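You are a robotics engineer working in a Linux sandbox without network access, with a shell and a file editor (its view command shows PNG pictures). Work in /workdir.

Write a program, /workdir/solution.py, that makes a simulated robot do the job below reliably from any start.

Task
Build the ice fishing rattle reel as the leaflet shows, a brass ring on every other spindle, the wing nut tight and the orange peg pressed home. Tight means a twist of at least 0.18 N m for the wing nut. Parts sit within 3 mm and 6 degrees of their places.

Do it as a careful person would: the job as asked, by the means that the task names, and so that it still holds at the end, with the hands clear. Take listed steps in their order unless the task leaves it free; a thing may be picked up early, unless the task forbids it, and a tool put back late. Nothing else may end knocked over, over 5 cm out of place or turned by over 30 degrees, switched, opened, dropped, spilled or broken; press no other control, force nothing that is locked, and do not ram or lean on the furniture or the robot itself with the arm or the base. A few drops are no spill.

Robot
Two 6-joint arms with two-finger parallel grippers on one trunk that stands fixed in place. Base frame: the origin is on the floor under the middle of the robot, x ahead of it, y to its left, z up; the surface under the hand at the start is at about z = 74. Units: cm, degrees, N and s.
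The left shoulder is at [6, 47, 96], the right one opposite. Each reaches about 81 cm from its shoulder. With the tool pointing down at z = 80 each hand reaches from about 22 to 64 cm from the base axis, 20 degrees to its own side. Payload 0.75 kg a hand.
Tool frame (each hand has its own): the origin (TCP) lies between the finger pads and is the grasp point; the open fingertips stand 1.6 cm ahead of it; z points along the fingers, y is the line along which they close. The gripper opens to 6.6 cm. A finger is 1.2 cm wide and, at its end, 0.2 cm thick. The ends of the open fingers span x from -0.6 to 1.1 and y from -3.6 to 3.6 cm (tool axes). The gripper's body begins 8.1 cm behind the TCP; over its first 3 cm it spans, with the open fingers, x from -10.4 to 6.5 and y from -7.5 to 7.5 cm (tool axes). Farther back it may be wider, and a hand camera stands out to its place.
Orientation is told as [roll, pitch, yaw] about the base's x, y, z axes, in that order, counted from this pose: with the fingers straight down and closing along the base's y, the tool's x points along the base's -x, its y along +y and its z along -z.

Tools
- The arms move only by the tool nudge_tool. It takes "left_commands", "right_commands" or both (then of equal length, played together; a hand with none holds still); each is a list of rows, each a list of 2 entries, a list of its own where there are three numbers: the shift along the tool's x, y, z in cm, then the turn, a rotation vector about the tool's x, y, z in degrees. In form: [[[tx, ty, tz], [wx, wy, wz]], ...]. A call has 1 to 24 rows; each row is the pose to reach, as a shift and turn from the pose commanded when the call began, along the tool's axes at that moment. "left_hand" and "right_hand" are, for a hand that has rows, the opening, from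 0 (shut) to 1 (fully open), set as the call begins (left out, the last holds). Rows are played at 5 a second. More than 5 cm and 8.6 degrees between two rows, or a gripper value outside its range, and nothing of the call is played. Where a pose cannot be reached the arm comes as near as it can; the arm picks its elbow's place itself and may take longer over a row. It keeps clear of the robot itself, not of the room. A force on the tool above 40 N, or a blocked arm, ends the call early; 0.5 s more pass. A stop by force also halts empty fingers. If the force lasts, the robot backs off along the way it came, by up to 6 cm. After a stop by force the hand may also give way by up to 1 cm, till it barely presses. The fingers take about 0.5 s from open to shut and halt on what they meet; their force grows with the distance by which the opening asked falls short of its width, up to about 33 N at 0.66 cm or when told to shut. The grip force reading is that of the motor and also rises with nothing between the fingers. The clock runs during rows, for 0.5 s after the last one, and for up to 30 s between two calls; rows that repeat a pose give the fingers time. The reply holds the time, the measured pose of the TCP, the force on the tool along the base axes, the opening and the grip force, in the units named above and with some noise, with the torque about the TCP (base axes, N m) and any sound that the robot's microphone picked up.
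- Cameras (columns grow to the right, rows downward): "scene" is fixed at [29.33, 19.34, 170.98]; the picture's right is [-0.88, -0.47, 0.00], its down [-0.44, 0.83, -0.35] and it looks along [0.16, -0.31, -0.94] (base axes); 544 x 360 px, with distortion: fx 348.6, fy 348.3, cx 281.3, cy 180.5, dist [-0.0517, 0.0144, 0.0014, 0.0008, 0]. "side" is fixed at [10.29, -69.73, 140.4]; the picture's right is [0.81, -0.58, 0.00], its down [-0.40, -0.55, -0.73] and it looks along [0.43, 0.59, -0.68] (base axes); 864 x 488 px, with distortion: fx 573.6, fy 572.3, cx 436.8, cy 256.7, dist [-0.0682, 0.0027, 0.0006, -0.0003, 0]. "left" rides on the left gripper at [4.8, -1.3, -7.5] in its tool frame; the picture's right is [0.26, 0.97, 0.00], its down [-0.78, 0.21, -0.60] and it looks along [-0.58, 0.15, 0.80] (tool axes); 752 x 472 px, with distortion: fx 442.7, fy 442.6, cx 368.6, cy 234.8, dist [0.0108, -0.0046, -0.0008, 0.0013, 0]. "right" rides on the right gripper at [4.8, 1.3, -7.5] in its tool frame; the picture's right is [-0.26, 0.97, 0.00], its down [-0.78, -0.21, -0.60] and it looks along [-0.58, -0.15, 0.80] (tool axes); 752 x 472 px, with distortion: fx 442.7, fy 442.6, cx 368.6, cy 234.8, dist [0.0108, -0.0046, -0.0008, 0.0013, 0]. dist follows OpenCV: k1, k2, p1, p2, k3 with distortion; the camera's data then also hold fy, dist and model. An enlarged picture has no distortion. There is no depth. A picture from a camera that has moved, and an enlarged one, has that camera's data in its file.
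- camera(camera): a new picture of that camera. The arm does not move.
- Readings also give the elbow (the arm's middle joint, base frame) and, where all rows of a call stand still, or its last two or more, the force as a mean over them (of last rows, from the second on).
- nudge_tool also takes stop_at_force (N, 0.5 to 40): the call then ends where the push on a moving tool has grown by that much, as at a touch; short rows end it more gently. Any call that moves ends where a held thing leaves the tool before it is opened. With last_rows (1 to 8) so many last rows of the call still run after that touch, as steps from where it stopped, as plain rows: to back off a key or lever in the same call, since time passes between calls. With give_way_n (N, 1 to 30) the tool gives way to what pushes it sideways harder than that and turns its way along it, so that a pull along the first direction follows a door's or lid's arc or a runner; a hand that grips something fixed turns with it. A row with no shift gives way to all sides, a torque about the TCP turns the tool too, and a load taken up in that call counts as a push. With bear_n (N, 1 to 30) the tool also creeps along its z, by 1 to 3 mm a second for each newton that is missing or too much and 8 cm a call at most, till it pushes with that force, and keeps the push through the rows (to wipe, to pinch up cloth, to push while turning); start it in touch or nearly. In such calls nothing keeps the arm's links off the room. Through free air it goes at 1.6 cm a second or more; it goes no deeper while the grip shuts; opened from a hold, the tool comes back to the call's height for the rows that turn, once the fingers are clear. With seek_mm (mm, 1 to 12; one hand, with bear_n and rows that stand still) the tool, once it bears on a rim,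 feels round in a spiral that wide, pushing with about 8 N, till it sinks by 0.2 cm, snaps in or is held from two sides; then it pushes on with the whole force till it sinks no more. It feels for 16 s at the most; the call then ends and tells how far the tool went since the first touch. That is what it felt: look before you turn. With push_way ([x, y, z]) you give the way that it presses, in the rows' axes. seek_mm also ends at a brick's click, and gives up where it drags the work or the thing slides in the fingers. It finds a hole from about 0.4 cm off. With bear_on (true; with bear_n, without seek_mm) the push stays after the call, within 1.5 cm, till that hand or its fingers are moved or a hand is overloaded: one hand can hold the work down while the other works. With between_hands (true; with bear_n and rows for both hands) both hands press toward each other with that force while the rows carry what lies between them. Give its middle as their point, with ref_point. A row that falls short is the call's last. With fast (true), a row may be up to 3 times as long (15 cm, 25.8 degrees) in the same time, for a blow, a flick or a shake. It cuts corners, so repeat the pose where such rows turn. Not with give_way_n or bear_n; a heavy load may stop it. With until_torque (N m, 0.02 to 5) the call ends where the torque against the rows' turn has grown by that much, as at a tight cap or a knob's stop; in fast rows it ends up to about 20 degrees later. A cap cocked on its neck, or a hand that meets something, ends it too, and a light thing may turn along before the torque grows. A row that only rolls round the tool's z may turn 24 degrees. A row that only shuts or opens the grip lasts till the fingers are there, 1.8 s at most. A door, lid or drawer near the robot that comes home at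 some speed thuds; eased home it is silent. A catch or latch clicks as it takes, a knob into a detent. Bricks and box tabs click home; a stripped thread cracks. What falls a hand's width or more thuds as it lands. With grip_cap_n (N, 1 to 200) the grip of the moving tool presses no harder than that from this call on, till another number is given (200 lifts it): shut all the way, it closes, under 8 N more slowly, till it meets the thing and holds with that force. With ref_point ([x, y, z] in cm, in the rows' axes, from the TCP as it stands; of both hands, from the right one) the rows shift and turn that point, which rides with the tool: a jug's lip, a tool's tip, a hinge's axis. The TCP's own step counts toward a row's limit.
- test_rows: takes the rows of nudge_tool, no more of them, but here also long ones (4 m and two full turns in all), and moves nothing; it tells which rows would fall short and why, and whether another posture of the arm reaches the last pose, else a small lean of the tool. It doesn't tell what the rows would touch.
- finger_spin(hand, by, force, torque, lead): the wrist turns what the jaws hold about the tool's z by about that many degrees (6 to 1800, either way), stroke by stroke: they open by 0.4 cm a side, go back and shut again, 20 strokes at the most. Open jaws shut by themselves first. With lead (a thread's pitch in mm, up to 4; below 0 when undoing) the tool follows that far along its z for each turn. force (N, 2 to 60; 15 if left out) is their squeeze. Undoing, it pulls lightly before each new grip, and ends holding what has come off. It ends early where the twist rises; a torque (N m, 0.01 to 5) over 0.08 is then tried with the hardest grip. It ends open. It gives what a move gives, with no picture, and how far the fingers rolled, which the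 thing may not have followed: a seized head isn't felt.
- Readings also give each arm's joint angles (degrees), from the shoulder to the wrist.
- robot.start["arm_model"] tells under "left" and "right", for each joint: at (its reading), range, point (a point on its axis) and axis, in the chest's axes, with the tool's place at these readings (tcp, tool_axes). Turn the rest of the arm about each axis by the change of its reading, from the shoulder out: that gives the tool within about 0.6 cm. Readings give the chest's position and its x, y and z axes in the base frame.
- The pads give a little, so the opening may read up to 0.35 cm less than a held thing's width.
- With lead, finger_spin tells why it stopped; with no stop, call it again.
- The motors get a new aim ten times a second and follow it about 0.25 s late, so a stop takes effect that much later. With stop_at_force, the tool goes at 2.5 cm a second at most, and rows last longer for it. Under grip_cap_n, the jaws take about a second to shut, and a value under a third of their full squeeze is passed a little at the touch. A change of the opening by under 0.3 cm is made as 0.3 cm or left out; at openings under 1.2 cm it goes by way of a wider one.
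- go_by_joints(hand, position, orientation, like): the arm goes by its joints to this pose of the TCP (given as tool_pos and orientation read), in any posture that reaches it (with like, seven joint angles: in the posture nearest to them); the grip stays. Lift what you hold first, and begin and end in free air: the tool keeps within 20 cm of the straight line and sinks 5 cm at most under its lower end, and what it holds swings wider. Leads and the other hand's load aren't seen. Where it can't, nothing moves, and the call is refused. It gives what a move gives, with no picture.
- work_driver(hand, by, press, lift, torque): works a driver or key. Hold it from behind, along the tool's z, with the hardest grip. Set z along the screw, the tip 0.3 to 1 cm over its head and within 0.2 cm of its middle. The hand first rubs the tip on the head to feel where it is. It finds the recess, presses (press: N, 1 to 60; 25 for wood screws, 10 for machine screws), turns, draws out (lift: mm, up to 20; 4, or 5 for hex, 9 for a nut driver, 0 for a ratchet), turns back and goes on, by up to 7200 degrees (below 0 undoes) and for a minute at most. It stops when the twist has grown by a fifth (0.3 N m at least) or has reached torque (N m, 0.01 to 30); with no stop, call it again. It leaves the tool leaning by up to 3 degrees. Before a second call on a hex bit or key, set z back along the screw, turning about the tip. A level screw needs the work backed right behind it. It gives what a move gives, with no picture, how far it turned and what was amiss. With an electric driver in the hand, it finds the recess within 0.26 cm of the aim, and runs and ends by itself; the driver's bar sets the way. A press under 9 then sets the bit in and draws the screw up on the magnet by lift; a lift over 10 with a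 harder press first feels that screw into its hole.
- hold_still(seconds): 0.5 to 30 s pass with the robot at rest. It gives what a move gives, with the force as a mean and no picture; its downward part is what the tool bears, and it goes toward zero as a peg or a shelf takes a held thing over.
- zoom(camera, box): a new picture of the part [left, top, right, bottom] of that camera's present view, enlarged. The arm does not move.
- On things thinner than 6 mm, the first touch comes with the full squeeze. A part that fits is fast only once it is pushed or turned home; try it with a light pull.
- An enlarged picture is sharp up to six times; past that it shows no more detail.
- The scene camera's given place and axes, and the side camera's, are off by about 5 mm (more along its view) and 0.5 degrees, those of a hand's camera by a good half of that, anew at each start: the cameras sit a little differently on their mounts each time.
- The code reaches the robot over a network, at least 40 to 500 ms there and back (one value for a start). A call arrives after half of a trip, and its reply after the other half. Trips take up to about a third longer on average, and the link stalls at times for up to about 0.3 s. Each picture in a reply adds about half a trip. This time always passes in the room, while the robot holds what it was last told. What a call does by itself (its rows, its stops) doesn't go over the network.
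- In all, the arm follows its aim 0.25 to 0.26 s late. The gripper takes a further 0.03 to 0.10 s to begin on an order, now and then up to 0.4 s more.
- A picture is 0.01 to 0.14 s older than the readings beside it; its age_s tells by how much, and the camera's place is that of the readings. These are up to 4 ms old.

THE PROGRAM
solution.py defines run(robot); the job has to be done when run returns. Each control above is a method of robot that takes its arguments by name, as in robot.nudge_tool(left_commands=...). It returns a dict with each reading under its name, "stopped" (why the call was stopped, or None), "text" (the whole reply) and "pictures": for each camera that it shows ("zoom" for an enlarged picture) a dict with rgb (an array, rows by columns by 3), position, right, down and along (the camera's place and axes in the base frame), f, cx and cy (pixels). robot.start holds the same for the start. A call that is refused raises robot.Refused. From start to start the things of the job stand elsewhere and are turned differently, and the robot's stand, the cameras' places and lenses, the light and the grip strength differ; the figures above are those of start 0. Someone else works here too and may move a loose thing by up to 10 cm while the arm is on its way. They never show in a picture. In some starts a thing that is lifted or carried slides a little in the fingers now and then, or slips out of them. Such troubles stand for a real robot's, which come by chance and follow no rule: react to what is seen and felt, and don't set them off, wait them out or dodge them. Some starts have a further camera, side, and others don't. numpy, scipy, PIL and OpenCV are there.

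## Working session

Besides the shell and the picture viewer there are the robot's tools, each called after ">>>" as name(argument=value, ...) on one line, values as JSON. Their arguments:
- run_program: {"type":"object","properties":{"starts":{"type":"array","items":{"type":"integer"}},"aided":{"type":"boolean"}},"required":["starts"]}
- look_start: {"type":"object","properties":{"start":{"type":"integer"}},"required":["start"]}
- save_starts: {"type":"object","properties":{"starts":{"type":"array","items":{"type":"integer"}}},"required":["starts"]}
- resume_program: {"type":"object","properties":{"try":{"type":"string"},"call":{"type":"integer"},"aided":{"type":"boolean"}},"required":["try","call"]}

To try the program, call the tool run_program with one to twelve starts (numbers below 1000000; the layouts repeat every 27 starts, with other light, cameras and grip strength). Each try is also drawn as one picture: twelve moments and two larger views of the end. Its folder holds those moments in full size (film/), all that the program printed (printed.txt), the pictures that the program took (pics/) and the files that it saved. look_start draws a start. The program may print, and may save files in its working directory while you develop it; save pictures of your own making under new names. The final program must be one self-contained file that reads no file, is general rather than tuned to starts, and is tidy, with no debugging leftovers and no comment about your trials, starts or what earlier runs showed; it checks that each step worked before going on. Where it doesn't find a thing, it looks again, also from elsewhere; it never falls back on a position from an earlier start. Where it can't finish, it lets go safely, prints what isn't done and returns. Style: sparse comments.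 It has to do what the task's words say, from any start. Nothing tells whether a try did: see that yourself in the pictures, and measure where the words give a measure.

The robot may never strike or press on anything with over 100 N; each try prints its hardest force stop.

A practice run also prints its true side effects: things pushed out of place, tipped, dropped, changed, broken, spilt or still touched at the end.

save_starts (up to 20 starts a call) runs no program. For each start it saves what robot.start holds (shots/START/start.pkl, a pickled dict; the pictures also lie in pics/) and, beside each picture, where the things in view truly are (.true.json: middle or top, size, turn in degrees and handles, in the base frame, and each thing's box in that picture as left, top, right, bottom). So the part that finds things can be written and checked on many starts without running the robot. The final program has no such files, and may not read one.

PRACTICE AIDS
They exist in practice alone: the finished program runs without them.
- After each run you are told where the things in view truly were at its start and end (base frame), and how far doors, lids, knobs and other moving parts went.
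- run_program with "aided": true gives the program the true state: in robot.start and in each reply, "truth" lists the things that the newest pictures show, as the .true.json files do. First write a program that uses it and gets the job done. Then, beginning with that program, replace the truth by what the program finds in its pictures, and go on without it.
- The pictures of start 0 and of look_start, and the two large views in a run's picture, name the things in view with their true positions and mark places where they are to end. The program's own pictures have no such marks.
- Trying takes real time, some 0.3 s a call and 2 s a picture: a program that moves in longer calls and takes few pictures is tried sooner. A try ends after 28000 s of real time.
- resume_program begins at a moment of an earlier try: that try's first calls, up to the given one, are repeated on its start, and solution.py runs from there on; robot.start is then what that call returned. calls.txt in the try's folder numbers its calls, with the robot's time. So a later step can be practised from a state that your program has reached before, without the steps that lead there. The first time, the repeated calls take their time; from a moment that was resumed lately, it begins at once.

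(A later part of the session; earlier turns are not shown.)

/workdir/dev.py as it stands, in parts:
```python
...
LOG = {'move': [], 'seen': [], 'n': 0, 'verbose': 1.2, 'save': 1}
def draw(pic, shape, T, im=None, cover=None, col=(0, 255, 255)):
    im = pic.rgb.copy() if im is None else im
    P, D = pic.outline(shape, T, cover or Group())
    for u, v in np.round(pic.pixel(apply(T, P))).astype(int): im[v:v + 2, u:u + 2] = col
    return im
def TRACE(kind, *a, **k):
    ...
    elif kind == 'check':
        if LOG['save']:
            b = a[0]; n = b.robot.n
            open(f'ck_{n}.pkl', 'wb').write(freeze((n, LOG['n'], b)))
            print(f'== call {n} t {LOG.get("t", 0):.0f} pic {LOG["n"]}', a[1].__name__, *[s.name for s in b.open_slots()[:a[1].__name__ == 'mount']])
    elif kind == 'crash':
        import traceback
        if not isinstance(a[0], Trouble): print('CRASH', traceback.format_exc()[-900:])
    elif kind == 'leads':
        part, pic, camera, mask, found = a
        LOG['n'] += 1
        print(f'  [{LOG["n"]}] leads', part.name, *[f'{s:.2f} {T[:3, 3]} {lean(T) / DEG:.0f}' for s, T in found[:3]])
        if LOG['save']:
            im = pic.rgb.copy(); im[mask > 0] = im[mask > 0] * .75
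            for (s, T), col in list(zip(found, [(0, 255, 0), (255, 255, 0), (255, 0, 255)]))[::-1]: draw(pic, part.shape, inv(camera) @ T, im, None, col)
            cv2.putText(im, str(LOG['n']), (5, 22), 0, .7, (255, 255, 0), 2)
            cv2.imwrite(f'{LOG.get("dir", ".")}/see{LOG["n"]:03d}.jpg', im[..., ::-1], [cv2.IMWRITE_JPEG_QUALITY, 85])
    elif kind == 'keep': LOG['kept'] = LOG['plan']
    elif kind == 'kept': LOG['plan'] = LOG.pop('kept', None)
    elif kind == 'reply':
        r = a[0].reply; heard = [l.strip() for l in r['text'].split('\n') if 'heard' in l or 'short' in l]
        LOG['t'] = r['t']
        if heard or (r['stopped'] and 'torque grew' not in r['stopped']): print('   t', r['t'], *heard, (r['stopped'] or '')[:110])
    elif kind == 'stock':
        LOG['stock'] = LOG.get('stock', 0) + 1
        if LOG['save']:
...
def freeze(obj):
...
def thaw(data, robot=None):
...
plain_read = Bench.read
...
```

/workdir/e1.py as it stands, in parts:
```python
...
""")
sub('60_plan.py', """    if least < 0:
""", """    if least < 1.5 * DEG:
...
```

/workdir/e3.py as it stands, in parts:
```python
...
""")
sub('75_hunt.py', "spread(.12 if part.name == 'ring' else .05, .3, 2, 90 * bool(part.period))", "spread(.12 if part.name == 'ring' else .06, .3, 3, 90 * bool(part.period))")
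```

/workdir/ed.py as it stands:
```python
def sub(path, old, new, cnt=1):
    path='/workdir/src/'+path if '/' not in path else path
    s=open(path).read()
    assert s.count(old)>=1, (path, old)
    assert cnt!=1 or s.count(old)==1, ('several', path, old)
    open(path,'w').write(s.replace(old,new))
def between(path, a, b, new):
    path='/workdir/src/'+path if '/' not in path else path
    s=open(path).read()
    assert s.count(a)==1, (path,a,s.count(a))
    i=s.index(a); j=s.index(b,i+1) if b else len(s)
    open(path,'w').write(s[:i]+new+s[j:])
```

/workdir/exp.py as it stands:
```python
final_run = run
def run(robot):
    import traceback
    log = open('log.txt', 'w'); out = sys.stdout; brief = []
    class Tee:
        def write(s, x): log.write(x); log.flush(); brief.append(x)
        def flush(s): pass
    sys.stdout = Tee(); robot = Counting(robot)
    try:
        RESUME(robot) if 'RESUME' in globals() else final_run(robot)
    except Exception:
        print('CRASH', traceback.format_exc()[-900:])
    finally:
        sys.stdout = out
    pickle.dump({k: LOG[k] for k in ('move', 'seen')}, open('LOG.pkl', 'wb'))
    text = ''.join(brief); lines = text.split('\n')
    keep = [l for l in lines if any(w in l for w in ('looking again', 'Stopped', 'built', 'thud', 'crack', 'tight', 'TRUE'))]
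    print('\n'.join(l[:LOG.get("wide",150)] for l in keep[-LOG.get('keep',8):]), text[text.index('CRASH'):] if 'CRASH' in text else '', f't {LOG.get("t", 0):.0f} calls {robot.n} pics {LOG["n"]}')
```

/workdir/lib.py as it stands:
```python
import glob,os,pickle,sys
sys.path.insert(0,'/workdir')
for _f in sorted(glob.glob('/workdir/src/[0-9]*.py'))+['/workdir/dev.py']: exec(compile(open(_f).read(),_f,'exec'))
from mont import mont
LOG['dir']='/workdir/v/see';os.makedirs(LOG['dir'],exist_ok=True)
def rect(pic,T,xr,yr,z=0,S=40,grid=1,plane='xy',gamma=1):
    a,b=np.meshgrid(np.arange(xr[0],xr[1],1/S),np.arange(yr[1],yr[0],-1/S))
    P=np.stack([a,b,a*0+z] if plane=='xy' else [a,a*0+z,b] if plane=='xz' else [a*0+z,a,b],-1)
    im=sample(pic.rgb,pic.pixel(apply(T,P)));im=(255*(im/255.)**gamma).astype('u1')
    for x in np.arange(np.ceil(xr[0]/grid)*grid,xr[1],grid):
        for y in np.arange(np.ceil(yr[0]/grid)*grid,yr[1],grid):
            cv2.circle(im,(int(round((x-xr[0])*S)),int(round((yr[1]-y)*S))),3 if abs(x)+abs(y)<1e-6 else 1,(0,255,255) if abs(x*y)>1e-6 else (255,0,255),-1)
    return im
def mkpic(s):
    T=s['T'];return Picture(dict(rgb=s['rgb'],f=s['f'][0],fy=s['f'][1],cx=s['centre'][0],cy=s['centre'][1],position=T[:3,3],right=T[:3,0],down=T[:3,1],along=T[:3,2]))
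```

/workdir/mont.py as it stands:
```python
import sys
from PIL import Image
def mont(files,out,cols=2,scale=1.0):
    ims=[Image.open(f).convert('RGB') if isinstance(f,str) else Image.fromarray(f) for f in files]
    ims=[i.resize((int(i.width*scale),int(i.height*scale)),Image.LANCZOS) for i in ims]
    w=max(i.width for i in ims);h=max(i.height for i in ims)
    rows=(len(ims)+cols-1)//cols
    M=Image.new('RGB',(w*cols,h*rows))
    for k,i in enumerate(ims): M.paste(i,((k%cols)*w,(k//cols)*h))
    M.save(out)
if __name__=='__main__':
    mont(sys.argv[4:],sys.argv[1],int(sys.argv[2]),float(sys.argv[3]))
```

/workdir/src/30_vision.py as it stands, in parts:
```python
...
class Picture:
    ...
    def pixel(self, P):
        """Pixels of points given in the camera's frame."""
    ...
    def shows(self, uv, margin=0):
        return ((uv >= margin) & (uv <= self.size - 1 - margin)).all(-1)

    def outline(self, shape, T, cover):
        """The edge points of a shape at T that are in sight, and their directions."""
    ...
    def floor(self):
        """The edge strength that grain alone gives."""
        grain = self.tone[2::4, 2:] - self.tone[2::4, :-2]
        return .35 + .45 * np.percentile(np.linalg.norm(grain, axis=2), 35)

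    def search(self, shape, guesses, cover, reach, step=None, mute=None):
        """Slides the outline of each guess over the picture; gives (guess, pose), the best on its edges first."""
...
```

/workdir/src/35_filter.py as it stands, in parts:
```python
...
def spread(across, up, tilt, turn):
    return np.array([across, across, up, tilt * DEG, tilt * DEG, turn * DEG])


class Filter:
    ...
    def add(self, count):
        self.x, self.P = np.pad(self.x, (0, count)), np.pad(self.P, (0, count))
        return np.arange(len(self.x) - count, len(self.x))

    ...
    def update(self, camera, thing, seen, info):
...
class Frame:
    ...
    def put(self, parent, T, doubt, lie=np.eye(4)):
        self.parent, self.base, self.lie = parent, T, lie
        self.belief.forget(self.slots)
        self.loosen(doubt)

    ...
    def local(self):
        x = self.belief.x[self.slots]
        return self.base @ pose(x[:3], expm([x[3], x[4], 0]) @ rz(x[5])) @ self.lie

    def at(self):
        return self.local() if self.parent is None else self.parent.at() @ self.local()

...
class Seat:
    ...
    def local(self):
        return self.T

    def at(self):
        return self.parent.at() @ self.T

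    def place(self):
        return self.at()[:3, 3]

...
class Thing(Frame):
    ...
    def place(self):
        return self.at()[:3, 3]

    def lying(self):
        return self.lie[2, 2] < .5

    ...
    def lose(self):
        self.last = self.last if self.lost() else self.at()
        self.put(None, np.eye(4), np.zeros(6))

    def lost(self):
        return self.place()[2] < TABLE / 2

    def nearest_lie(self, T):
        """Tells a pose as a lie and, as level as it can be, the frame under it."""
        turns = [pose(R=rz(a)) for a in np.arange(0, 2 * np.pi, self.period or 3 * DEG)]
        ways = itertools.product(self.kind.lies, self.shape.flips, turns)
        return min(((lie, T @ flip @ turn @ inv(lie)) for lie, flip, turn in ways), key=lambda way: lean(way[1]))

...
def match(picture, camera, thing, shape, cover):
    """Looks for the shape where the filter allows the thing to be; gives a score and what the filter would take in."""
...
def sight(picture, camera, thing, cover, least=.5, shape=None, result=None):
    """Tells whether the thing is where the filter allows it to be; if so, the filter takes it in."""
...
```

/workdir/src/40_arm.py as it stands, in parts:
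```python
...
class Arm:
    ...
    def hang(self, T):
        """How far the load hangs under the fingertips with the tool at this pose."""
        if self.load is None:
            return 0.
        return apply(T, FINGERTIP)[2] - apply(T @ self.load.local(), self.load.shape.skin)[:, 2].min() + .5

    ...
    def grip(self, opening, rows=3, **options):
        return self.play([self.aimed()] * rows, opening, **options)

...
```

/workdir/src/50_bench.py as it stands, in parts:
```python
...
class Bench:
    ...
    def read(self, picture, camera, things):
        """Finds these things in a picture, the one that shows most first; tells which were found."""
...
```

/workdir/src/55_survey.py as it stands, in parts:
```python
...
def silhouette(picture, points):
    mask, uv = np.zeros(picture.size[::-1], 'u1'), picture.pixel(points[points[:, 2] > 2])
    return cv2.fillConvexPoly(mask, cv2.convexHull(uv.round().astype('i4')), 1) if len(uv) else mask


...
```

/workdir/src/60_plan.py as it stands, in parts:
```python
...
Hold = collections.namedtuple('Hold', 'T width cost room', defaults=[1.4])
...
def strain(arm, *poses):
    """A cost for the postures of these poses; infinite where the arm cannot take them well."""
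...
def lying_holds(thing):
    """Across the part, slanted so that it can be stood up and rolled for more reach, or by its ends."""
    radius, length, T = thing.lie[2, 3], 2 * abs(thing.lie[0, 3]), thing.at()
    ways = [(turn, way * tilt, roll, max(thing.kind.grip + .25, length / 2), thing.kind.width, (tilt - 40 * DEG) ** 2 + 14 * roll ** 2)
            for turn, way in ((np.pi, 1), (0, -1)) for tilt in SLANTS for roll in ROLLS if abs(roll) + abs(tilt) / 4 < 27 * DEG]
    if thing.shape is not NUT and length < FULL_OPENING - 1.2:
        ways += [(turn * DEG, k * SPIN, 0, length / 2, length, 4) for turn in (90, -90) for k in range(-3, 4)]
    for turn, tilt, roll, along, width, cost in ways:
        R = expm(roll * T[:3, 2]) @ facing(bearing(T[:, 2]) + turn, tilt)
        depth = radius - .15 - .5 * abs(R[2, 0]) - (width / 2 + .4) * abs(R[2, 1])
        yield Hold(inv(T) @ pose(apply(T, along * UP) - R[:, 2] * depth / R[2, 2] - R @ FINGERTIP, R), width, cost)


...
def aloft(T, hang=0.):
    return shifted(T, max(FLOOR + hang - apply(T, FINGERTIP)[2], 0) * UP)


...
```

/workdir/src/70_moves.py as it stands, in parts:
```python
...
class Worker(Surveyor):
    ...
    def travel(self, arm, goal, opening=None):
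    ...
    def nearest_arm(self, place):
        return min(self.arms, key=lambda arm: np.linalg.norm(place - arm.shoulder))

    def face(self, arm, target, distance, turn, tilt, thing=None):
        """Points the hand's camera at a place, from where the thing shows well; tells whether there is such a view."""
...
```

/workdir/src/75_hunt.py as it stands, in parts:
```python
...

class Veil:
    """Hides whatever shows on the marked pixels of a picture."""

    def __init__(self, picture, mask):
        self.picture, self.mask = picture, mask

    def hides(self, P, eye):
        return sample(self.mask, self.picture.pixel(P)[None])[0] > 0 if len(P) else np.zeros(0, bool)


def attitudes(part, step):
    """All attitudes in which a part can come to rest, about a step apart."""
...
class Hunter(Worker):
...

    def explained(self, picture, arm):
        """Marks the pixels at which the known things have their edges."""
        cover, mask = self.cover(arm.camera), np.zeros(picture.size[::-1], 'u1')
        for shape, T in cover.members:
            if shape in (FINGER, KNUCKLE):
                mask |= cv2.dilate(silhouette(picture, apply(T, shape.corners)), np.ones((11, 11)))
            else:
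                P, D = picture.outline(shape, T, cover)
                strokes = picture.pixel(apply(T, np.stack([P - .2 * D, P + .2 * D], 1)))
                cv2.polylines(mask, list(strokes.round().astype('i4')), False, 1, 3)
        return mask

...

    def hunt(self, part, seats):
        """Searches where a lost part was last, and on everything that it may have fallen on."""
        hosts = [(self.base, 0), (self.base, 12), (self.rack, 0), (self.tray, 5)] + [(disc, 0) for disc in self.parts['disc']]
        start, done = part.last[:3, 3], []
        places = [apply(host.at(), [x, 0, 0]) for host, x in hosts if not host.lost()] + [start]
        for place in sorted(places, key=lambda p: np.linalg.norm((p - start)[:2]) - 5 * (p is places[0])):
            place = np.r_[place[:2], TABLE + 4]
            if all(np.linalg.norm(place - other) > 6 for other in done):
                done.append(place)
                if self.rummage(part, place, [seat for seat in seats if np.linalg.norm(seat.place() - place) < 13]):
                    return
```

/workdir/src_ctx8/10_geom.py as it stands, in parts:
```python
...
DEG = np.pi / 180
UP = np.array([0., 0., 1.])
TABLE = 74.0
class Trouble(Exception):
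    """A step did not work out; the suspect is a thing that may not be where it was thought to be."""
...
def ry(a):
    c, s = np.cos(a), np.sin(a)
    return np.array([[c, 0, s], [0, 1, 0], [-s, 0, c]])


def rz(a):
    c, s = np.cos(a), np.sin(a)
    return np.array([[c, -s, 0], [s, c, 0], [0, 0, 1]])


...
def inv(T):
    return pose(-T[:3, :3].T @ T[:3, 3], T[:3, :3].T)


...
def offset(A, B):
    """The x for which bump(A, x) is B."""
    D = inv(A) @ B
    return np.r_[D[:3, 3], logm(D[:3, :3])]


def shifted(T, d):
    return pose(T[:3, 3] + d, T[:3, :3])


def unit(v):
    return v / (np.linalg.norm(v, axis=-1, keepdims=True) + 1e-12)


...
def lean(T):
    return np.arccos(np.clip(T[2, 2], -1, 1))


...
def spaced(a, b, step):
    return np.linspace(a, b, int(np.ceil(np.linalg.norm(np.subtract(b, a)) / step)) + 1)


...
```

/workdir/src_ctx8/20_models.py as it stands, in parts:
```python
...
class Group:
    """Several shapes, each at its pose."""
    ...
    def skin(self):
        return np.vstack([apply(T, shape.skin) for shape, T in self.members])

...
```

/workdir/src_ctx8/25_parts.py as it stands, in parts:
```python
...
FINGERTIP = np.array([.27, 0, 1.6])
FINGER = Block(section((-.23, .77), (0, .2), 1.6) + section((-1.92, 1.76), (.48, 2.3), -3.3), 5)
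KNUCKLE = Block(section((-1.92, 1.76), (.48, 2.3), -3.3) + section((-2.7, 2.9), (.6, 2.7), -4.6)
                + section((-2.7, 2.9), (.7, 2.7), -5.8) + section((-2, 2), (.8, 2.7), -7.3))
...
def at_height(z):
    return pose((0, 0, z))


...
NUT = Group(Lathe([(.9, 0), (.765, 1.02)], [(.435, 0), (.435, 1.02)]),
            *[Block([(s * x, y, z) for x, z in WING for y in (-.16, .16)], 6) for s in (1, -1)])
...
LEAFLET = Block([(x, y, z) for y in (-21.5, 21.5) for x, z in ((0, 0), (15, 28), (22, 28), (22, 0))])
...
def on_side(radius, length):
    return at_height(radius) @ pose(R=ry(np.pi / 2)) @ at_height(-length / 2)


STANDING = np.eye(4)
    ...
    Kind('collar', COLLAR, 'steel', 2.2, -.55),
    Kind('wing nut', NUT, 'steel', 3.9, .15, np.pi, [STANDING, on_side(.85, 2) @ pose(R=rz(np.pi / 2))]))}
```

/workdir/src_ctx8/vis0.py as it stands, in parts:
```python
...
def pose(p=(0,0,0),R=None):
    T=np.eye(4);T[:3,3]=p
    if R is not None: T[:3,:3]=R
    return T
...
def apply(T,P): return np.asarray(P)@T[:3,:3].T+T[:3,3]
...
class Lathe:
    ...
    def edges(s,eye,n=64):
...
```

View /workdir/v/a.jpg

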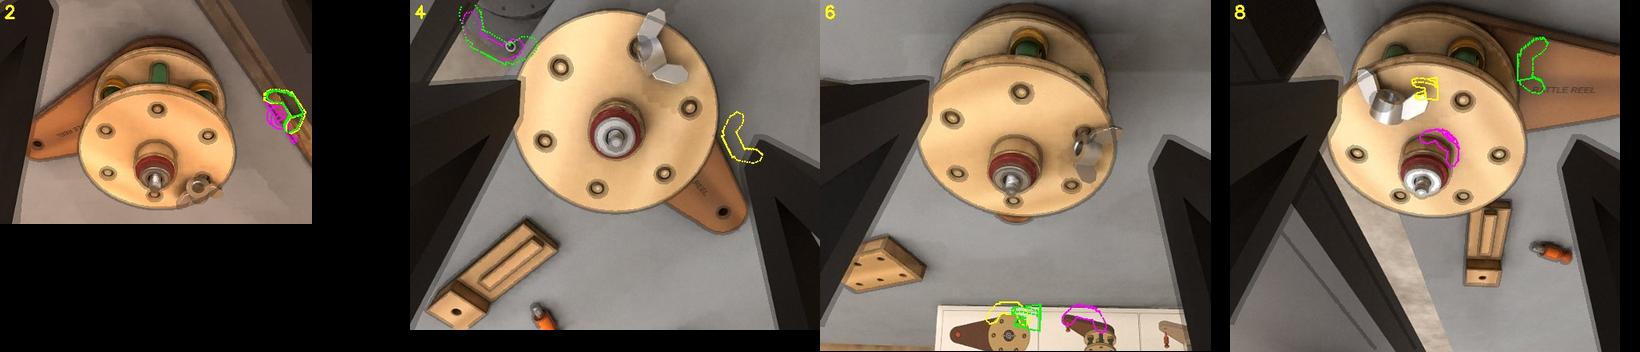

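```bash
cd /workdir && cat > e4.py <<'E'
from ed import *
between('75_hunt.py', "    def explained(self, picture, arm):", "    def hunt(self, part, seats):", '''    def freeze(self, picture, arm):
        """Keeps a picture with its camera's pose, and marks the pixels at which the known things have their edges."""
        cover, T = self.cover(arm.camera), arm.camera.at()
        mask = silhouette(picture, apply(inv(T) @ self.leaflet.at(), LEAFLET.points))
        for shape, S in cover.members:
            if shape in (FINGER, KNUCKLE):
                mask |= cv2.dilate(silhouette(picture, apply(S, shape.corners)), np.ones((11, 11)))
            else:
                P, D = picture.outline(shape, S, cover)
                strokes = picture.pixel(apply(S, np.stack([P - .2 * D, P + .2 * D], 1)))
                cv2.polylines(mask, list(strokes.round().astype('i4')), False, 1, 3)
        return View(picture, T, cover, mask)

    def hot_spots(self, views, part, place):
        """Points near a place at which the part could rest and all views show strange edges; each with the best view."""
        extent = np.ptp(part.shape.skin, axis=0) / 2
        step = max(.5, extent.max() / 6)
        P = np.array(list(itertools.product(*[np.arange(-10, 10, step)] * 2, np.arange(.4, 14, step)))) + [*place[:2], TABLE]
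        known = cKDTree(np.vstack([apply(t.at(), t.shape.skin) for t in self.things]))
        P = P[np.minimum(known.query(P)[0], P[:, 2] - TABLE) < extent.max() + .5]
        heat, seen = np.zeros((2, len(views), len(P)))
        for k, (picture, T, cover, mask) in enumerate(views):
            C = apply(inv(T), P)
            slope = np.linalg.norm(np.dstack([cv2.Sobel(picture.tone, -1, i, 1 - i) for i in (0, 1)]), axis=2) / 8
            strange = np.sqrt(np.clip(slope - 2 * picture.floor(), 0, 10)) * (1 - cv2.dilate(mask, np.ones((3, 3))))
            strange = cv2.GaussianBlur(strange.astype('f4'), (0, 0), .55 * extent.mean() * picture.f[0] / np.median(C[:, 2]))
            uv = picture.pixel(C)
            seen[k] = picture.shows(uv, 8) & ~cover.hides(C, np.zeros(3))
            heat[k] = strange[tuple(np.clip(uv, 0, picture.size - 1).astype(int).T[::-1])] * seen[k]
        score = np.sqrt(heat).sum(0) / (seen.sum(0) + .7) * (seen.sum(0) > 1)
        for _ in range(6):
            k = score.argmax()
            TRACE('note', '    hot', P[k], round(score[k], 2), heat[:, k], level=1.3)
            yield P[k], [views[i] for i in np.argsort(-heat[:, k]) if seen[i, k]]
            score *= np.linalg.norm(P - P[k], axis=1) > max(extent.max(), 1.5)

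    def bear_out(self, part, T, views):
        """Draws a part from this pose onto all views; gives how well it meets their strange edges, and where."""
        middle = pose(apply(T, part.shape.skin.mean(0)))
        part.put(None, middle, spread(.5, .5, 10, 10), inv(middle) @ T)
        shares, weights = [], []
        for picture, camera, cover, mask in views:
            self.far_camera.put(None, camera, spread(.04, .04, .1, .1))
            cover, G = Group(cover, Veil(picture, mask)), inv(camera) @ part.at()
            shown = len(picture.outline(part.shape, G, cover)[0]) / (len(picture.outline(part.shape, G, Group())[0]) + 1)
            share, found = match(picture, self.far_camera, part, part.shape, cover)
            shares, weights = shares + [share], weights + [shown]
            if share > .4:
                part.belief.x = found[0]
                part.belief.update(self.far_camera, part, *found[1:])
            elif shown > .4:
                break
        T = part.at()
        part.put(None, np.eye(4), np.zeros(6))
        return np.dot(shares, weights) / max(sum(weights), 1.2, 2 * max(weights)), T

    def deduce(self, views, part, place):
        """Finds a part, resting anyhow near a place, from the edges that nothing else accounts for."""
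        middle, size = part.shape.skin.mean(0), np.ptp(part.shape.skin, axis=0).max() / 2
        turns, best = list(attitudes(part, max(.5 / size, .15))), (.55, None)
        for spot, views in self.hot_spots(views, part, place):
            if not views or best[0] > .7:
                break
            picture, camera, _, mask = views[0]
            target, reach = apply(inv(camera), spot), (.6 * size + .6)
            depths = spaced(-size / 2, size / 2, 6 / size) if size > 4 else [0]
            guesses = [pose(target + d * unit(target) - R @ middle, R) for d in depths for R in camera[:3, :3].T @ turns]
            found = picture.search(part.shape, guesses, Group(), reach * picture.f[0] / target[2], None, mask)
            for _, T in found[:6]:
                score, T = self.bear_out(part, camera @ T, views)
                TRACE('lead', part, score, T)
                if score > best[0] and apply(T, part.shape.skin)[:, 2].min() > TABLE - .5:
                    best = score, T
        if best[1] is not None:
            lie, T = part.nearest_lie(best[1])
            part.put(None, T, spread(.15, .12, 4, 4), lie)
        return not part.lost()

    def rummage(self, part, place, seats):
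        """Looks at a place from several sides for a lost part, on one of these seats or resting anyhow."""
        arm, views = self.nearest_arm(place), []
        for turn, tilt in ((0, -10), (1.2, 10), (-1.2, 10)):
            if not self.face(arm, place, 27, turn, tilt * DEG):
                return False
            picture = arm.picture()
            self.read(picture, arm.camera, [t for t in self.things if np.linalg.norm(t.place() - place) < 20])
            for seat in seats:
                part.put(seat.parent, seat.T, spread(.12 if part.name == 'ring' else .06, .3, 3, 90 * bool(part.period)))
                if (self.shown(picture, arm.camera, part) > 1 and sight(picture, arm.camera, part, self.cover(arm.camera, part), .6)
                        and offset(seat.at(), part.at())[2] > -.25):
                    return True
                part.put(None, np.eye(4), np.zeros(6))
            views.append(self.freeze(picture, arm))
        TRACE('views', self, views, part, place)
        found = self.deduce(views, part, place)
        TRACE('deduced', views, part)
        return found

''')
sub('75_hunt.py', '''class Veil:''', '''View = collections.namedtuple('View', 'picture T cover mask')


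class Veil:''')
s=open('/workdir/dev.py').read()
i=s.index("    elif kind == 'leads':"); j=s.index("    elif kind == 'keep'")
s=s[:i]+'''    elif kind == 'views':
        b = a[0]; LOG['leads'] = []
        if LOG['save']:
            firsts = [m.first for m in b.arms]
            for m in b.arms: m.first = None
            open(f'views{LOG["n"] + 1:03d}.pkl', 'wb').write(freeze(a))
            for m, f in zip(b.arms, firsts): m.first = f
    elif kind == 'lead':
        LOG['leads'] = LOG.get('leads', []) + [a[1:]]
        if LOG['verbose'] > 1.2: print('      lead %.2f' % a[1], apply(a[2], a[0].shape.skin.mean(0)), round(lean(a[2]) / DEG))
    elif kind == 'deduced':
        views, part = a; found = sorted(LOG.pop('leads', []), key=lambda l: -l[0])
        mid = lambda T: apply(T, part.shape.skin.mean(0))
        found = found[:1] + [l for l in found if np.linalg.norm(mid(l[1]) - mid(found[0][1])) > 1.5][:1]
        LOG['n'] += 1
        print(f'  [{LOG["n"]}]', 'nothing' if part.lost() else 'FOUND' + ' lying' * bool(part.lying()) + ' lean %.0f' % (lean(part.at() @ inv(part.lie)) / DEG), part.name, *[f'{s:.2f} {mid(T)} {lean(T) / DEG:.0f}' for s, T in found])
        if LOG['save']:
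            ims = []
            for pic, camera, cover, mask in views:
                im = pic.rgb.copy(); im[mask > 0] = im[mask > 0] * .75
                for (s, T), col in list(zip(found, [(255, 0, 0) if part.lost() else (0, 255, 0), (255, 0, 255)]))[::-1]: draw(pic, part.shape, inv(camera) @ T, im, cover, col)
                ims.append(im)
            im = np.hstack(ims); cv2.putText(im, str(LOG['n']), (5, 22), 0, .7, (255, 255, 0), 2)
            cv2.imwrite(f'{LOG.get("dir", ".")}/hunt{LOG["n"]:03d}.jpg', im[..., ::-1], [cv2.IMWRITE_JPEG_QUALITY, 85])
'''+s[j:]
open('/workdir/dev.py','w').write(s)
E
PYTHONPATH=/workdir python e4.py; cat > t5.py <<'E'
from lib import *
import time
LOG['verbose']=0;LOG['save']=1
views=[]
for f in sys.argv[1:]:
    b,pic,cam,things=thaw(open(f,'rb').read())
    r=plain_read(b,pic,cam,things)
    views.append(b.freeze(pic,cam.parent))
part=b.parts['wing nut'][0]; t=time.time();LOG['verbose']=1.3
b.deduce(views,part,b.base.place()+[0,0,10]); print(time.time()-t)
TRACE('deduced',views,part)
E
python t5.py runs/048_start314/pre0{74,76,78}.pkl; python mont.py v/a.jpg 1 .7 v/see/hunt004.jpg
```

```text
    hot [28.37  5.87 84.4 ] 1.05 [1.67 1.42 1.92]
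      lead 0.77 [27.92  5.37 84.56] 97
      lead 0.79 [27.92  5.37 84.57] 97
      lead 0.76 [27.92  5.38 84.59] 95
      lead 0.37 [27.47  6.63 84.63] 115
      lead 0.20 [28.94  4.76 84.92] 66
      lead 0.35 [27.71  5.15 84.69] 91
    hot [28.37  3.87 84.4 ] 0.87 [1.04 1.21 1.21]
4.433528661727905
  [4] FOUND lying lean 18 wing nut 0.79 [27.92  5.37 84.57] 97
```

View /workdir/v/a.jpg

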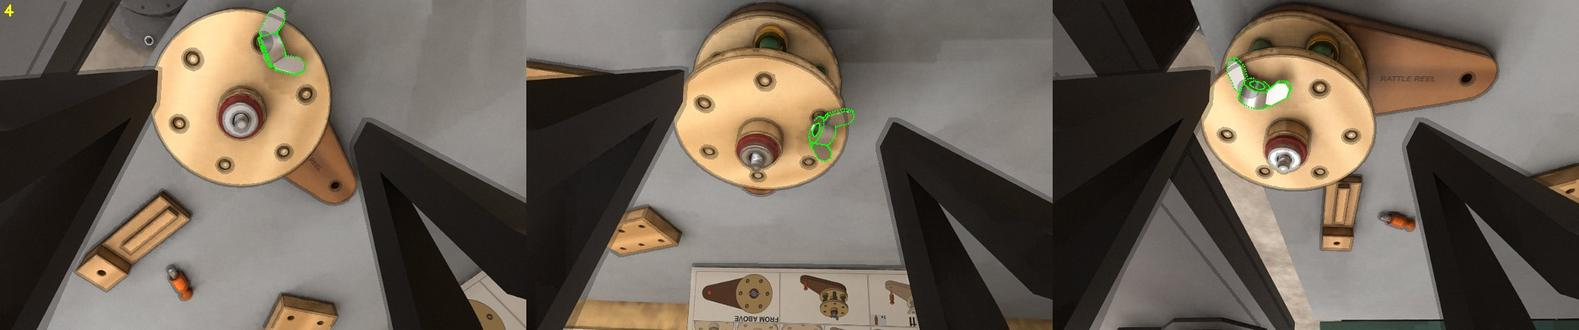

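```bash
cd /workdir && cat > e5.py <<'E'
from ed import *
sub('25_parts.py', """[STANDING, on_side(.85, 2) @ pose(R=rz(np.pi / 2))]))}""", """
         [STANDING] + [pose((-1, 0, .88), ry(97 * DEG) @ rz(a * DEG)) for a in (71, 109)]))}""")
sub('25_parts.py', "np.pi, \n", "np.pi,\n")
sub('60_plan.py', """        yield Hold(inv(T) @ pose(apply(T, along * UP) - R[:, 2] * depth / R[2, 2] - R @ FINGERTIP, R), width, cost)
""", """        cost += 30 * (R[:, 1] @ T[:3, 1]) ** 2 * (thing.shape is NUT)
        yield Hold(inv(T) @ pose(apply(T, along * UP) - R[:, 2] * depth / R[2, 2] - R @ FINGERTIP, R), width, cost)
""")
sub('75_hunt.py', """            place = np.r_[place[:2], TABLE + 4]
            if all(np.linalg.norm(place - other) > 6 for other in done):
""", """            place = np.r_[place[:2], TABLE + (7 if place is places[0] else 3)]
            if all(np.linalg.norm((place - other)[:2]) > 6 for other in done):
""")
E
PYTHONPATH=/workdir python e5.py; sed -n '/Kind(.wing nut/,$p' src/25_parts.py; cat > exp_drop.py <<'E'
P_DROP = {'default': .3, 'spindle': .12, 'ring': .2}
plain_hover, plain_lineup, plain_travel = Worker.hover, Worker.line_up, Worker.travel
DROP = {'rng': None, 'done': set()}
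def fall(arm, where):
    part = arm.load
    print(f'DROP {part.name} {where}', part.place())
    arm.load = None
    arm.grip(min(arm.width + 1.2, 6.6)); arm.grip(0)
    part.lose()
    raise Trouble(f'the {part.name} was dropped {where}')
def hover(self, arm, seat, entry, marks, twice=False):
    rng = DROP['rng'] = DROP['rng'] or np.random.default_rng(int(abs(arm.first.T[0, 3]) * 1e5))
    part = arm.load
    if part.slots[0] not in DROP['done']:
        DROP['done'].add(part.slots[0])
        if rng.random() < P_DROP.get(part.name, P_DROP['default']):
            r = rng.choice([.15, 1., 4.], p=[.45, .25, .3])
            d = np.r_[rng.normal(size=2) * r, 0]
            T = shifted(seat.at() @ at_height(entry + 2.2) @ inv(part.local()), d)
            if r > .5: T = aloft(T, arm.hang(T))
            if strain(arm, T) < np.inf:
                self.travel(arm, T)
                fall(arm, f'at {d[:2]}')
    return plain_hover(self, arm, seat, entry, marks, twice)
Worker.hover = hover
E
cat exp_full.py > exp_tmp.py; echo "LOG['keep']=14" >> exp_drop.py; cat exp_drop.py exp_tmp.py > exp.py; cat exp_full.py | head -3; ./mk.sh
```

```text
    Kind('wing nut', NUT, 'steel', 3.9, .15, np.pi,
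         [STANDING] + [pose((-1, 0, .88), ry(97 * DEG) @ rz(a * DEG)) for a in (71, 109)]))}


final_run = run
def run(robot):
    import traceback
ok
```

>>> run_program(starts=[400,401,402,403,404,405])

```text
start 400: the program ran to its end; ended at 1452 s after 564 calls; force stops 0; side effects: none; picture: runs/049_start400/film.png
truly, at the start (base frame, cm): reel arm middle [55.8, -7.5, 80.5], turned 121.0 degrees; nylon spacer middle [49.0, 16.0, 74.6], turned 59.0 degrees; reel disc middle [37.3, 28.4, 75.2], turned 9.0 degrees; reel disc middle [65.1, 22.4, 75.2], turned -66.0 degrees; hub sleeve middle [33.9, 15.7, 75.6], turned 16.0 degrees; cage spindle middle [50.6, -25.0, 78.5], turned -119.0 degrees; cage spindle middle [54.4, -27.1, 78.5], turned -119.0 degrees; cage spindle middle [48.7, -28.5, 78.5], turned -119.0 degrees; cage spindle middle [52.5, -30.6, 78.5], turned -119.0 degrees; cage spindle middle [46.7, -32.0, 78.5], turned -119.0 degrees; cage spindle middle [50.6, -34.1, 78.5], turned -119.0 degrees; rattle ring middle [34.0, -13.2, 74.6], turned -45.0 degrees; rattle ring middle [36.2, -40.0, 74.6], turned 156.0 degrees; rattle ring middle [55.5, -41.6, 74.6], turned 75.0 degrees; drag washer middle [34.0, -24.6, 76.2], turned -66.0 degrees; steel collar middle [35.9, -28.7, 76.2], turned -66.0 degrees
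truly, at the end (base frame, cm): reel arm middle [37.9, -0.9, 80.5], turned 123.0 degrees; nylon spacer middle [41.1, -5.7, 76.6], turned -73.0 degrees; reel disc middle [41.1, -5.8, 78.4], turned -105.0 degrees; reel disc middle [41.1, -5.8, 84.0], turned -105.0 degrees; hub sleeve middle [41.1, -5.8, 81.2], turned -77.0 degrees; cage spindle middle [36.8, -6.9, 80.5], turned -89.0 degrees; cage spindle middle [39.9, -10.0, 80.5], turned -89.0 degrees; cage spindle middle [37.9, -2.7, 80.5], turned -135.0 degrees; cage spindle middle [44.1, -8.9, 80.5], turned -42.0 degrees; cage spindle middle [45.3, -4.6, 80.5], turned -96.0 degrees; cage spindle middle [42.2, -1.6, 80.5], turned -60.0 degrees; rattle ring middle [45.3, -4.6, 78.8], turned -105.0 degrees; rattle ring middle [37.8, -2.6, 78.8], turned -129.0 degrees; rattle ring middle [39.8, -9.9, 78.8], turned 164.0 degrees; drag washer middle [41.1, -5.8, 85.4], turned -132.0 degrees; steel collar middle [41.0, -5.8, 85.8], turned -118.0 degrees
the disc was dropped at [-0.03  0.08]; looking again
the wing nut was dropped at [0.22 0.04]; looking again
the wing nut is not where it was; looking again
the fallen wing nut cannot be reached; looking again
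the wing nut is not where it was; looking again
the fallen wing nut cannot be reached; looking again
the wing nut is not where it was; looking again
the fallen wing nut cannot be reached; looking again
the fallen wing nut cannot be reached; looking again
the wing nut is not where it was; looking again
the fallen wing nut cannot be reached; looking again
the wing nut is not where it was; looking again
the wing nut is not where it was; looking again
Stopped: too many attempts have failed. Not done: wing nut (1 to fit), peg (1 to fit), tightening the wing nut, pressing the peg home.  t 1452 calls 564 pics 117

start 401: the program ran to its end; ended at 1618 s after 664 calls; force stops 0; side effects: none; picture: runs/049_start401/film.png
truly, at the start (base frame, cm): reel arm middle [46.5, -1.4, 80.5], turned 178.0 degrees; nylon spacer middle [38.2, 8.2, 74.6], turned 40.0 degrees; reel disc middle [38.2, 22.7, 75.2], turned 43.0 degrees; reel disc middle [52.7, 40.0, 75.2], turned -174.0 degrees; hub sleeve middle [39.1, 40.9, 75.6], turned -152.0 degrees; cage spindle middle [45.7, -12.0, 78.5], turned -93.0 degrees; cage spindle middle [50.1, -12.2, 78.5], turned -93.0 degrees; cage spindle middle [45.5, -16.0, 78.5], turned -93.0 degrees; cage spindle middle [49.9, -16.2, 78.5], turned -93.0 degrees; cage spindle middle [45.3, -20.0, 78.5], turned -93.0 degrees; cage spindle middle [49.7, -20.2, 78.5], turned -93.0 degrees; rattle ring middle [37.3, -18.8, 74.6], turned 83.0 degrees; rattle ring middle [55.4, -14.2, 74.6], turned -18.0 degrees; rattle ring middle [46.4, -28.1, 74.6], turned 54.0 degrees; drag washer middle [30.7, -2.7, 76.2], turned -104.0 degrees; steel collar middle [29.7, -7.1, 76.2], turned -104.0 degrees
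truly, at the end (base frame, cm): reel arm middle [42.2, 1.1, 80.5], turned -74.0 degrees; nylon spacer middle [40.7, 6.8, 76.6], turned 41.0 degrees; reel disc middle [40.7, 6.7, 78.4], turned 46.0 degrees; reel disc middle [40.7, 6.7, 84.0], turned 166.0 degrees; hub sleeve middle [40.7, 6.7, 81.2], turned 177.0 degrees; cage spindle middle [36.4, 7.8, 80.5], turned -89.0 degrees; cage spindle middle [37.6, 3.6, 80.5], turned -75.0 degrees; cage spindle middle [39.5, 11.0, 80.5], turned -46.0 degrees; cage spindle middle [41.8, 2.5, 80.5], turned -72.0 degrees; cage spindle middle [43.8, 9.9, 80.5], turned -29.0 degrees; cage spindle middle [44.9, 5.6, 80.5], turned -9.0 degrees; rattle ring middle [45.0, 5.6, 78.8], turned 24.0 degrees; rattle ring middle [37.6, 3.7, 78.8], turned 13.0 degrees; rattle ring middle [39.5, 11.0, 78.8], turned 173.0 degrees; drag washer middle [40.6, 6.7, 85.4], turned -106.0 degrees; steel collar middle [40.3, 12.5, 84.0], turned -44.0 degrees
the collar was dropped at [-0.38  5.57]; looking again
the collar is not where it was; looking again
the fallen collar cannot be reached; looking again
the collar is not where it was; looking again
the fallen collar cannot be reached; looking again
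the collar is not where it was; looking again
the fallen collar cannot be reached; looking again
the collar is not where it was; looking again
the fallen collar cannot be reached; looking again
the fallen collar cannot be reached; looking again
the collar is not where it was; looking again
the fallen collar cannot be reached; looking again
the collar is not where it was; looking again
Stopped: too many attempts have failed. Not done: collar (1 to fit), wing nut (1 to fit), peg (1 to fit), tightening the wing nut, pressing the peg ho  t 1618 calls 664 pics 143

start 402: the program ran to its end; ended at 1456 s after 543 calls; force stops 0; side effects: rr hub on the floor; rr disc1 is still touched; picture: runs/049_start402/film.png
truly, at the start (base frame, cm): reel arm middle [47.4, 7.2, 80.5], turned 180.0 degrees; nylon spacer middle [28.6, 28.6, 74.6], turned 98.0 degrees; reel disc middle [49.7, 44.8, 75.2], turned -80.0 degrees; reel disc middle [53.7, 28.1, 75.2], turned -173.0 degrees; hub sleeve middle [41.2, 17.1, 75.6], turned -129.0 degrees; cage spindle middle [53.5, -7.6, 78.5], turned -123.0 degrees; cage spindle middle [57.2, -10.0, 78.5], turned -123.0 degrees; cage spindle middle [51.3, -10.9, 78.5], turned -123.0 degrees; cage spindle middle [55.0, -13.3, 78.5], turned -123.0 degrees; cage spindle middle [49.1, -14.3, 78.5], turned -123.0 degrees; cage spindle middle [52.8, -16.7, 78.5], turned -123.0 degrees; rattle ring middle [43.4, -14.7, 74.6], turned -1.0 degrees; rattle ring middle [47.6, -23.4, 74.6], turned 12.0 degrees; rattle ring middle [24.8, 3.9, 74.6], turned -69.0 degrees; drag washer middle [37.7, -2.8, 76.2], turned -102.0 degrees; steel collar middle [36.8, -7.3, 76.2], turned -102.0 degrees
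truly, at the end (base frame, cm): reel arm middle [27.9, 12.2, 80.5], turned 77.0 degrees; nylon spacer middle [26.6, 6.6, 76.6], turned 108.0 degrees; reel disc middle [49.7, 44.8, 75.2], turned -80.0 degrees; reel disc middle [19.3, -1.7, 79.2], turned -155.0 degrees; hub sleeve middle [29.8, -2.3, 1.3], turned 81.0 degrees; cage spindle middle [53.4, -7.8, 78.5], turned -122.0 degrees; cage spindle middle [57.1, -10.2, 78.5], turned -122.0 degrees; cage spindle middle [51.3, -11.2, 78.5], turned -122.0 degrees; cage spindle middle [55.0, -13.5, 78.5], turned -122.0 degrees; cage spindle middle [30.0, 8.2, 76.7], turned -178.0 degrees; cage spindle middle [15.6, 15.6, 5.3], turned 106.0 degrees; rattle ring middle [43.4, -14.7, 74.6], turned -1.0 degrees; rattle ring middle [47.6, -23.4, 74.6], turned 12.0 degrees; rattle ring middle [37.5, 26.0, 74.6], turned -75.0 degrees; drag washer middle [37.7, -2.8, 76.2], turned -102.0 degrees; steel collar middle [36.8, -7.3, 76.2], turned -102.0 degrees
the spindle was dropped at [0.18 0.02]; looking again
   t 315.2 heard: thud, thud 
the spindle is not down on its seat; looking again
   t 409.3 heard: thud 
the spindle is not down on its seat; looking again
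the spindle is not where it was; looking again
the spindle is not down on its seat; looking again
the spindle is not down on its seat; looking again
the spindle is not down on its seat; looking again
the spindle is not down on its seat; looking again
the spindle is not down on its seat; looking again
the spindle is not where it was; looking again
Stopped: too many attempts have failed. Not done: spindle (6 to fit), ring (3 to fit), disc (1 to fit), washer (1 to fit), collar (1 to fit), wing nut  t 1456 calls 543 pics 120

start 403: the program ran to its end; ended at 584 s after 271 calls; force stops 0; side effects: none; picture: runs/049_start403/film.png
truly, at the start (base frame, cm): reel arm middle [40.1, -1.3, 80.5], turned 89.0 degrees; nylon spacer middle [32.6, 12.9, 74.6], turned 7.0 degrees; reel disc middle [34.5, 26.2, 75.2], turned -108.0 degrees; reel disc middle [59.0, 29.6, 75.2], turned -174.0 degrees; hub sleeve middle [25.3, -5.3, 75.6], turned 24.0 degrees; cage spindle middle [42.0, -24.5, 78.5], turned -94.0 degrees; cage spindle middle [46.4, -24.8, 78.5], turned -94.0 degrees; cage spindle middle [41.7, -28.5, 78.5], turned -94.0 degrees; cage spindle middle [46.1, -28.8, 78.5], turned -94.0 degrees; cage spindle middle [41.4, -32.4, 78.5], turned -94.0 degrees; cage spindle middle [45.7, -32.8, 78.5], turned -94.0 degrees; rattle ring middle [51.4, -6.3, 74.6], turned 43.0 degrees; rattle ring middle [52.4, -24.1, 74.6], turned -144.0 degrees; rattle ring middle [38.5, -38.2, 74.6], turned 111.0 degrees; drag washer middle [35.2, -17.3, 76.2], turned -90.0 degrees; steel collar middle [35.2, -21.8, 76.2], turned -90.0 degrees
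truly, at the end (base frame, cm): reel arm middle [38.2, -0.8, 80.5], turned 94.0 degrees; nylon spacer middle [38.6, -6.6, 76.6], turned -18.0 degrees; reel disc middle [42.9, 5.7, 75.4], turned 6.0 degrees; reel disc middle [59.0, 29.6, 75.2], turned -174.0 degrees; hub sleeve middle [25.3, -5.3, 75.6], turned 24.0 degrees; cage spindle middle [42.0, -24.5, 78.5], turned -94.0 degrees; cage spindle middle [46.4, -24.8, 78.5], turned -94.0 degrees; cage spindle middle [41.7, -28.5, 78.5], turned -94.0 degrees; cage spindle middle [46.1, -28.8, 78.5], turned -94.0 degrees; cage spindle middle [41.4, -32.4, 78.5], turned -94.0 degrees; cage spindle middle [45.7, -32.8, 78.5], turned -94.0 degrees; rattle ring middle [51.4, -6.3, 74.6], turned 43.0 degrees; rattle ring middle [52.4, -24.1, 74.6], turned -144.0 degrees; rattle ring middle [38.5, -38.2, 74.6], turned 111.0 degrees; drag washer middle [35.2, -17.3, 76.2], turned -90.0 degrees; steel collar middle [35.2, -21.8, 76.2], turned -90.0 degrees
the fallen disc cannot be reached; looking again
the fallen disc cannot be reached; looking again
the fallen disc cannot be reached; looking again
the fallen disc cannot be reached; looking again
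the fallen disc cannot be reached; looking again
the fallen disc cannot be reached; looking again
the fallen disc cannot be reached; looking again
the fallen disc cannot be reached; looking again
the fallen disc cannot be reached; looking again
the fallen disc cannot be reached; looking again
the fallen disc cannot be reached; looking again
the fallen disc cannot be reached; looking again
the fallen disc cannot be reached; looking again
Stopped: too many attempts have failed. Not done: disc (2 to fit), sleeve (1 to fit), spindle (6 to fit), ring (3 to fit), washer (1 to fit), collar (  t 584 calls 271 pics 42

start 404: the program ran to its end; ended at 1730 s after 848 calls; force stops 0; side effects: none; picture: runs/049_start404/film.png
truly, at the start (base frame, cm): reel arm middle [54.4, 11.0, 80.5], turned -90.0 degrees; nylon spacer middle [54.9, -4.7, 74.6], turned 106.0 degrees; reel disc middle [46.7, 35.0, 75.2], turned 178.0 degrees; reel disc middle [63.6, 35.8, 75.2], turned 102.0 degrees; hub sleeve middle [39.3, -5.7, 75.6], turned 109.0 degrees; cage spindle middle [55.9, -11.8, 78.5], turned -77.0 degrees; cage spindle middle [60.2, -10.7, 78.5], turned -77.0 degrees; cage spindle middle [56.8, -15.6, 78.5], turned -77.0 degrees; cage spindle middle [61.1, -14.6, 78.5], turned -77.0 degrees; cage spindle middle [57.8, -19.5, 78.5], turned -77.0 degrees; cage spindle middle [62.1, -18.5, 78.5], turned -77.0 degrees; rattle ring middle [47.1, -26.5, 74.6], turned 33.0 degrees; rattle ring middle [41.8, 8.6, 74.6], turned -127.0 degrees; rattle ring middle [43.3, 1.0, 74.6], turned 94.0 degrees; drag washer middle [48.6, -5.4, 76.2], turned -98.0 degrees; steel collar middle [47.9, -9.8, 76.2], turned -98.0 degrees
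truly, at the end (base frame, cm): reel arm middle [36.1, -21.1, 82.6], turned -83.0 degrees; nylon spacer middle [48.3, -38.2, 74.6], turned 81.0 degrees; reel disc middle [46.7, 35.0, 75.2], turned 178.0 degrees; reel disc middle [63.6, 35.8, 75.2], turned 102.0 degrees; hub sleeve middle [39.3, -5.7, 75.6], turned 109.0 degrees; cage spindle middle [54.4, -18.4, 78.5], turned -46.0 degrees; cage spindle middle [57.6, -15.3, 78.5], turned -46.0 degrees; cage spindle middle [57.2, -21.2, 78.5], turned -46.0 degrees; cage spindle middle [60.4, -18.1, 78.5], turned -46.0 degrees; cage spindle middle [60.1, -24.1, 78.5], turned -45.0 degrees; cage spindle middle [63.2, -21.0, 78.5], turned -48.0 degrees; rattle ring middle [47.1, -26.6, 74.6], turned 33.0 degrees; rattle ring middle [41.8, 8.6, 74.6], turned -127.0 degrees; rattle ring middle [43.3, 1.0, 74.6], turned 94.0 degrees; drag washer middle [38.2, -11.2, 74.2], turned -124.0 degrees; steel collar middle [36.0, -19.2, 74.2], turned -169.0 degrees
the reel arm is not to be seen; looking again
the reel is not where it was; looking again
the reel arm is not to be seen; looking again
the reel is not where it was; looking again
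the reel arm is not to be seen; looking again
the reel is not where it was; looking again
the reel arm is not to be seen; looking again
the reel is not where it was; looking again
the reel arm is not to be seen; looking again
the reel is not where it was; looking again
the reel arm is not to be seen; looking again
the reel is not where it was; looking again
the reel arm is not to be seen; looking again
Stopped: too many attempts have failed. Not done: spacer (1 to fit), disc (2 to fit), sleeve (1 to fit), spindle (6 to fit), ring (3 to fit), washer (  t 1730 calls 848 pics 53

start 405: the program ran to its end; ended at 481 s after 266 calls; force stops 0; side effects: none; picture: runs/049_start405/film.png
truly, at the start (base frame, cm): reel arm middle [47.4, -9.6, 80.5], turned -82.0 degrees; nylon spacer middle [42.9, 7.4, 74.6], turned 10.0 degrees; reel disc middle [46.1, 21.3, 75.2], turned -91.0 degrees; reel disc middle [61.9, 16.7, 75.2], turned 3.0 degrees; hub sleeve middle [33.1, 9.2, 75.6], turned -179.0 degrees; cage spindle middle [55.8, -26.4, 78.5], turned -95.0 degrees; cage spindle middle [60.2, -26.8, 78.5], turned -95.0 degrees; cage spindle middle [55.4, -30.4, 78.5], turned -95.0 degrees; cage spindle middle [59.8, -30.8, 78.5], turned -95.0 degrees; cage spindle middle [55.1, -34.4, 78.5], turned -95.0 degrees; cage spindle middle [59.5, -34.8, 78.5], turned -95.0 degrees; rattle ring middle [59.5, -18.3, 74.6], turned 106.0 degrees; rattle ring middle [65.8, -13.3, 74.6], turned -169.0 degrees; rattle ring middle [64.9, -23.7, 74.6], turned 8.0 degrees; drag washer middle [36.2, -14.8, 76.2], turned -91.0 degrees; steel collar middle [36.2, -19.3, 76.2], turned -91.0 degrees
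truly, at the end (base frame, cm): reel arm middle [36.8, 1.8, 80.5], turned -37.0 degrees; nylon spacer middle [32.2, 5.3, 76.6], turned -12.0 degrees; reel disc middle [29.1, 8.8, 79.7], turned -150.0 degrees; reel disc middle [61.9, 16.7, 75.2], turned 3.0 degrees; hub sleeve middle [48.2, 37.7, 75.6], turned -131.0 degrees; cage spindle middle [55.8, -26.4, 78.5], turned -95.0 degrees; cage spindle middle [60.2, -26.8, 78.5], turned -95.0 degrees; cage spindle middle [55.4, -30.4, 78.5], turned -95.0 degrees; cage spindle middle [59.8, -30.8, 78.5], turned -95.0 degrees; cage spindle middle [55.1, -34.4, 78.5], turned -95.0 degrees; cage spindle middle [59.5, -34.8, 78.5], turned -95.0 degrees; rattle ring middle [59.5, -18.3, 74.6], turned 106.0 degrees; rattle ring middle [65.8, -13.3, 74.6], turned -169.0 degrees; rattle ring middle [64.9, -23.7, 74.6], turned 8.0 degrees; drag washer middle [36.2, -14.8, 76.2], turned -91.0 degrees; steel collar middle [36.2, -19.3, 76.2], turned -91.0 degrees
the fallen disc cannot be reached; looking again
the fallen disc cannot be reached; looking again
the fallen disc cannot be reached; looking again
the fallen disc cannot be reached; looking again
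the fallen disc cannot be reached; looking again
the fallen disc cannot be reached; looking again
the fallen disc cannot be reached; looking again
the fallen disc cannot be reached; looking again
the fallen disc cannot be reached; looking again
the fallen disc cannot be reached; looking again
the fallen disc cannot be reached; looking again
the fallen disc cannot be reached; looking again
the fallen disc cannot be reached; looking again
Stopped: too many attempts have failed. Not done: disc (2 to fit), sleeve (1 to fit), spindle (6 to fit), ring (3 to fit), washer (1 to fit), collar (  t 481 calls 266 pics 32
```

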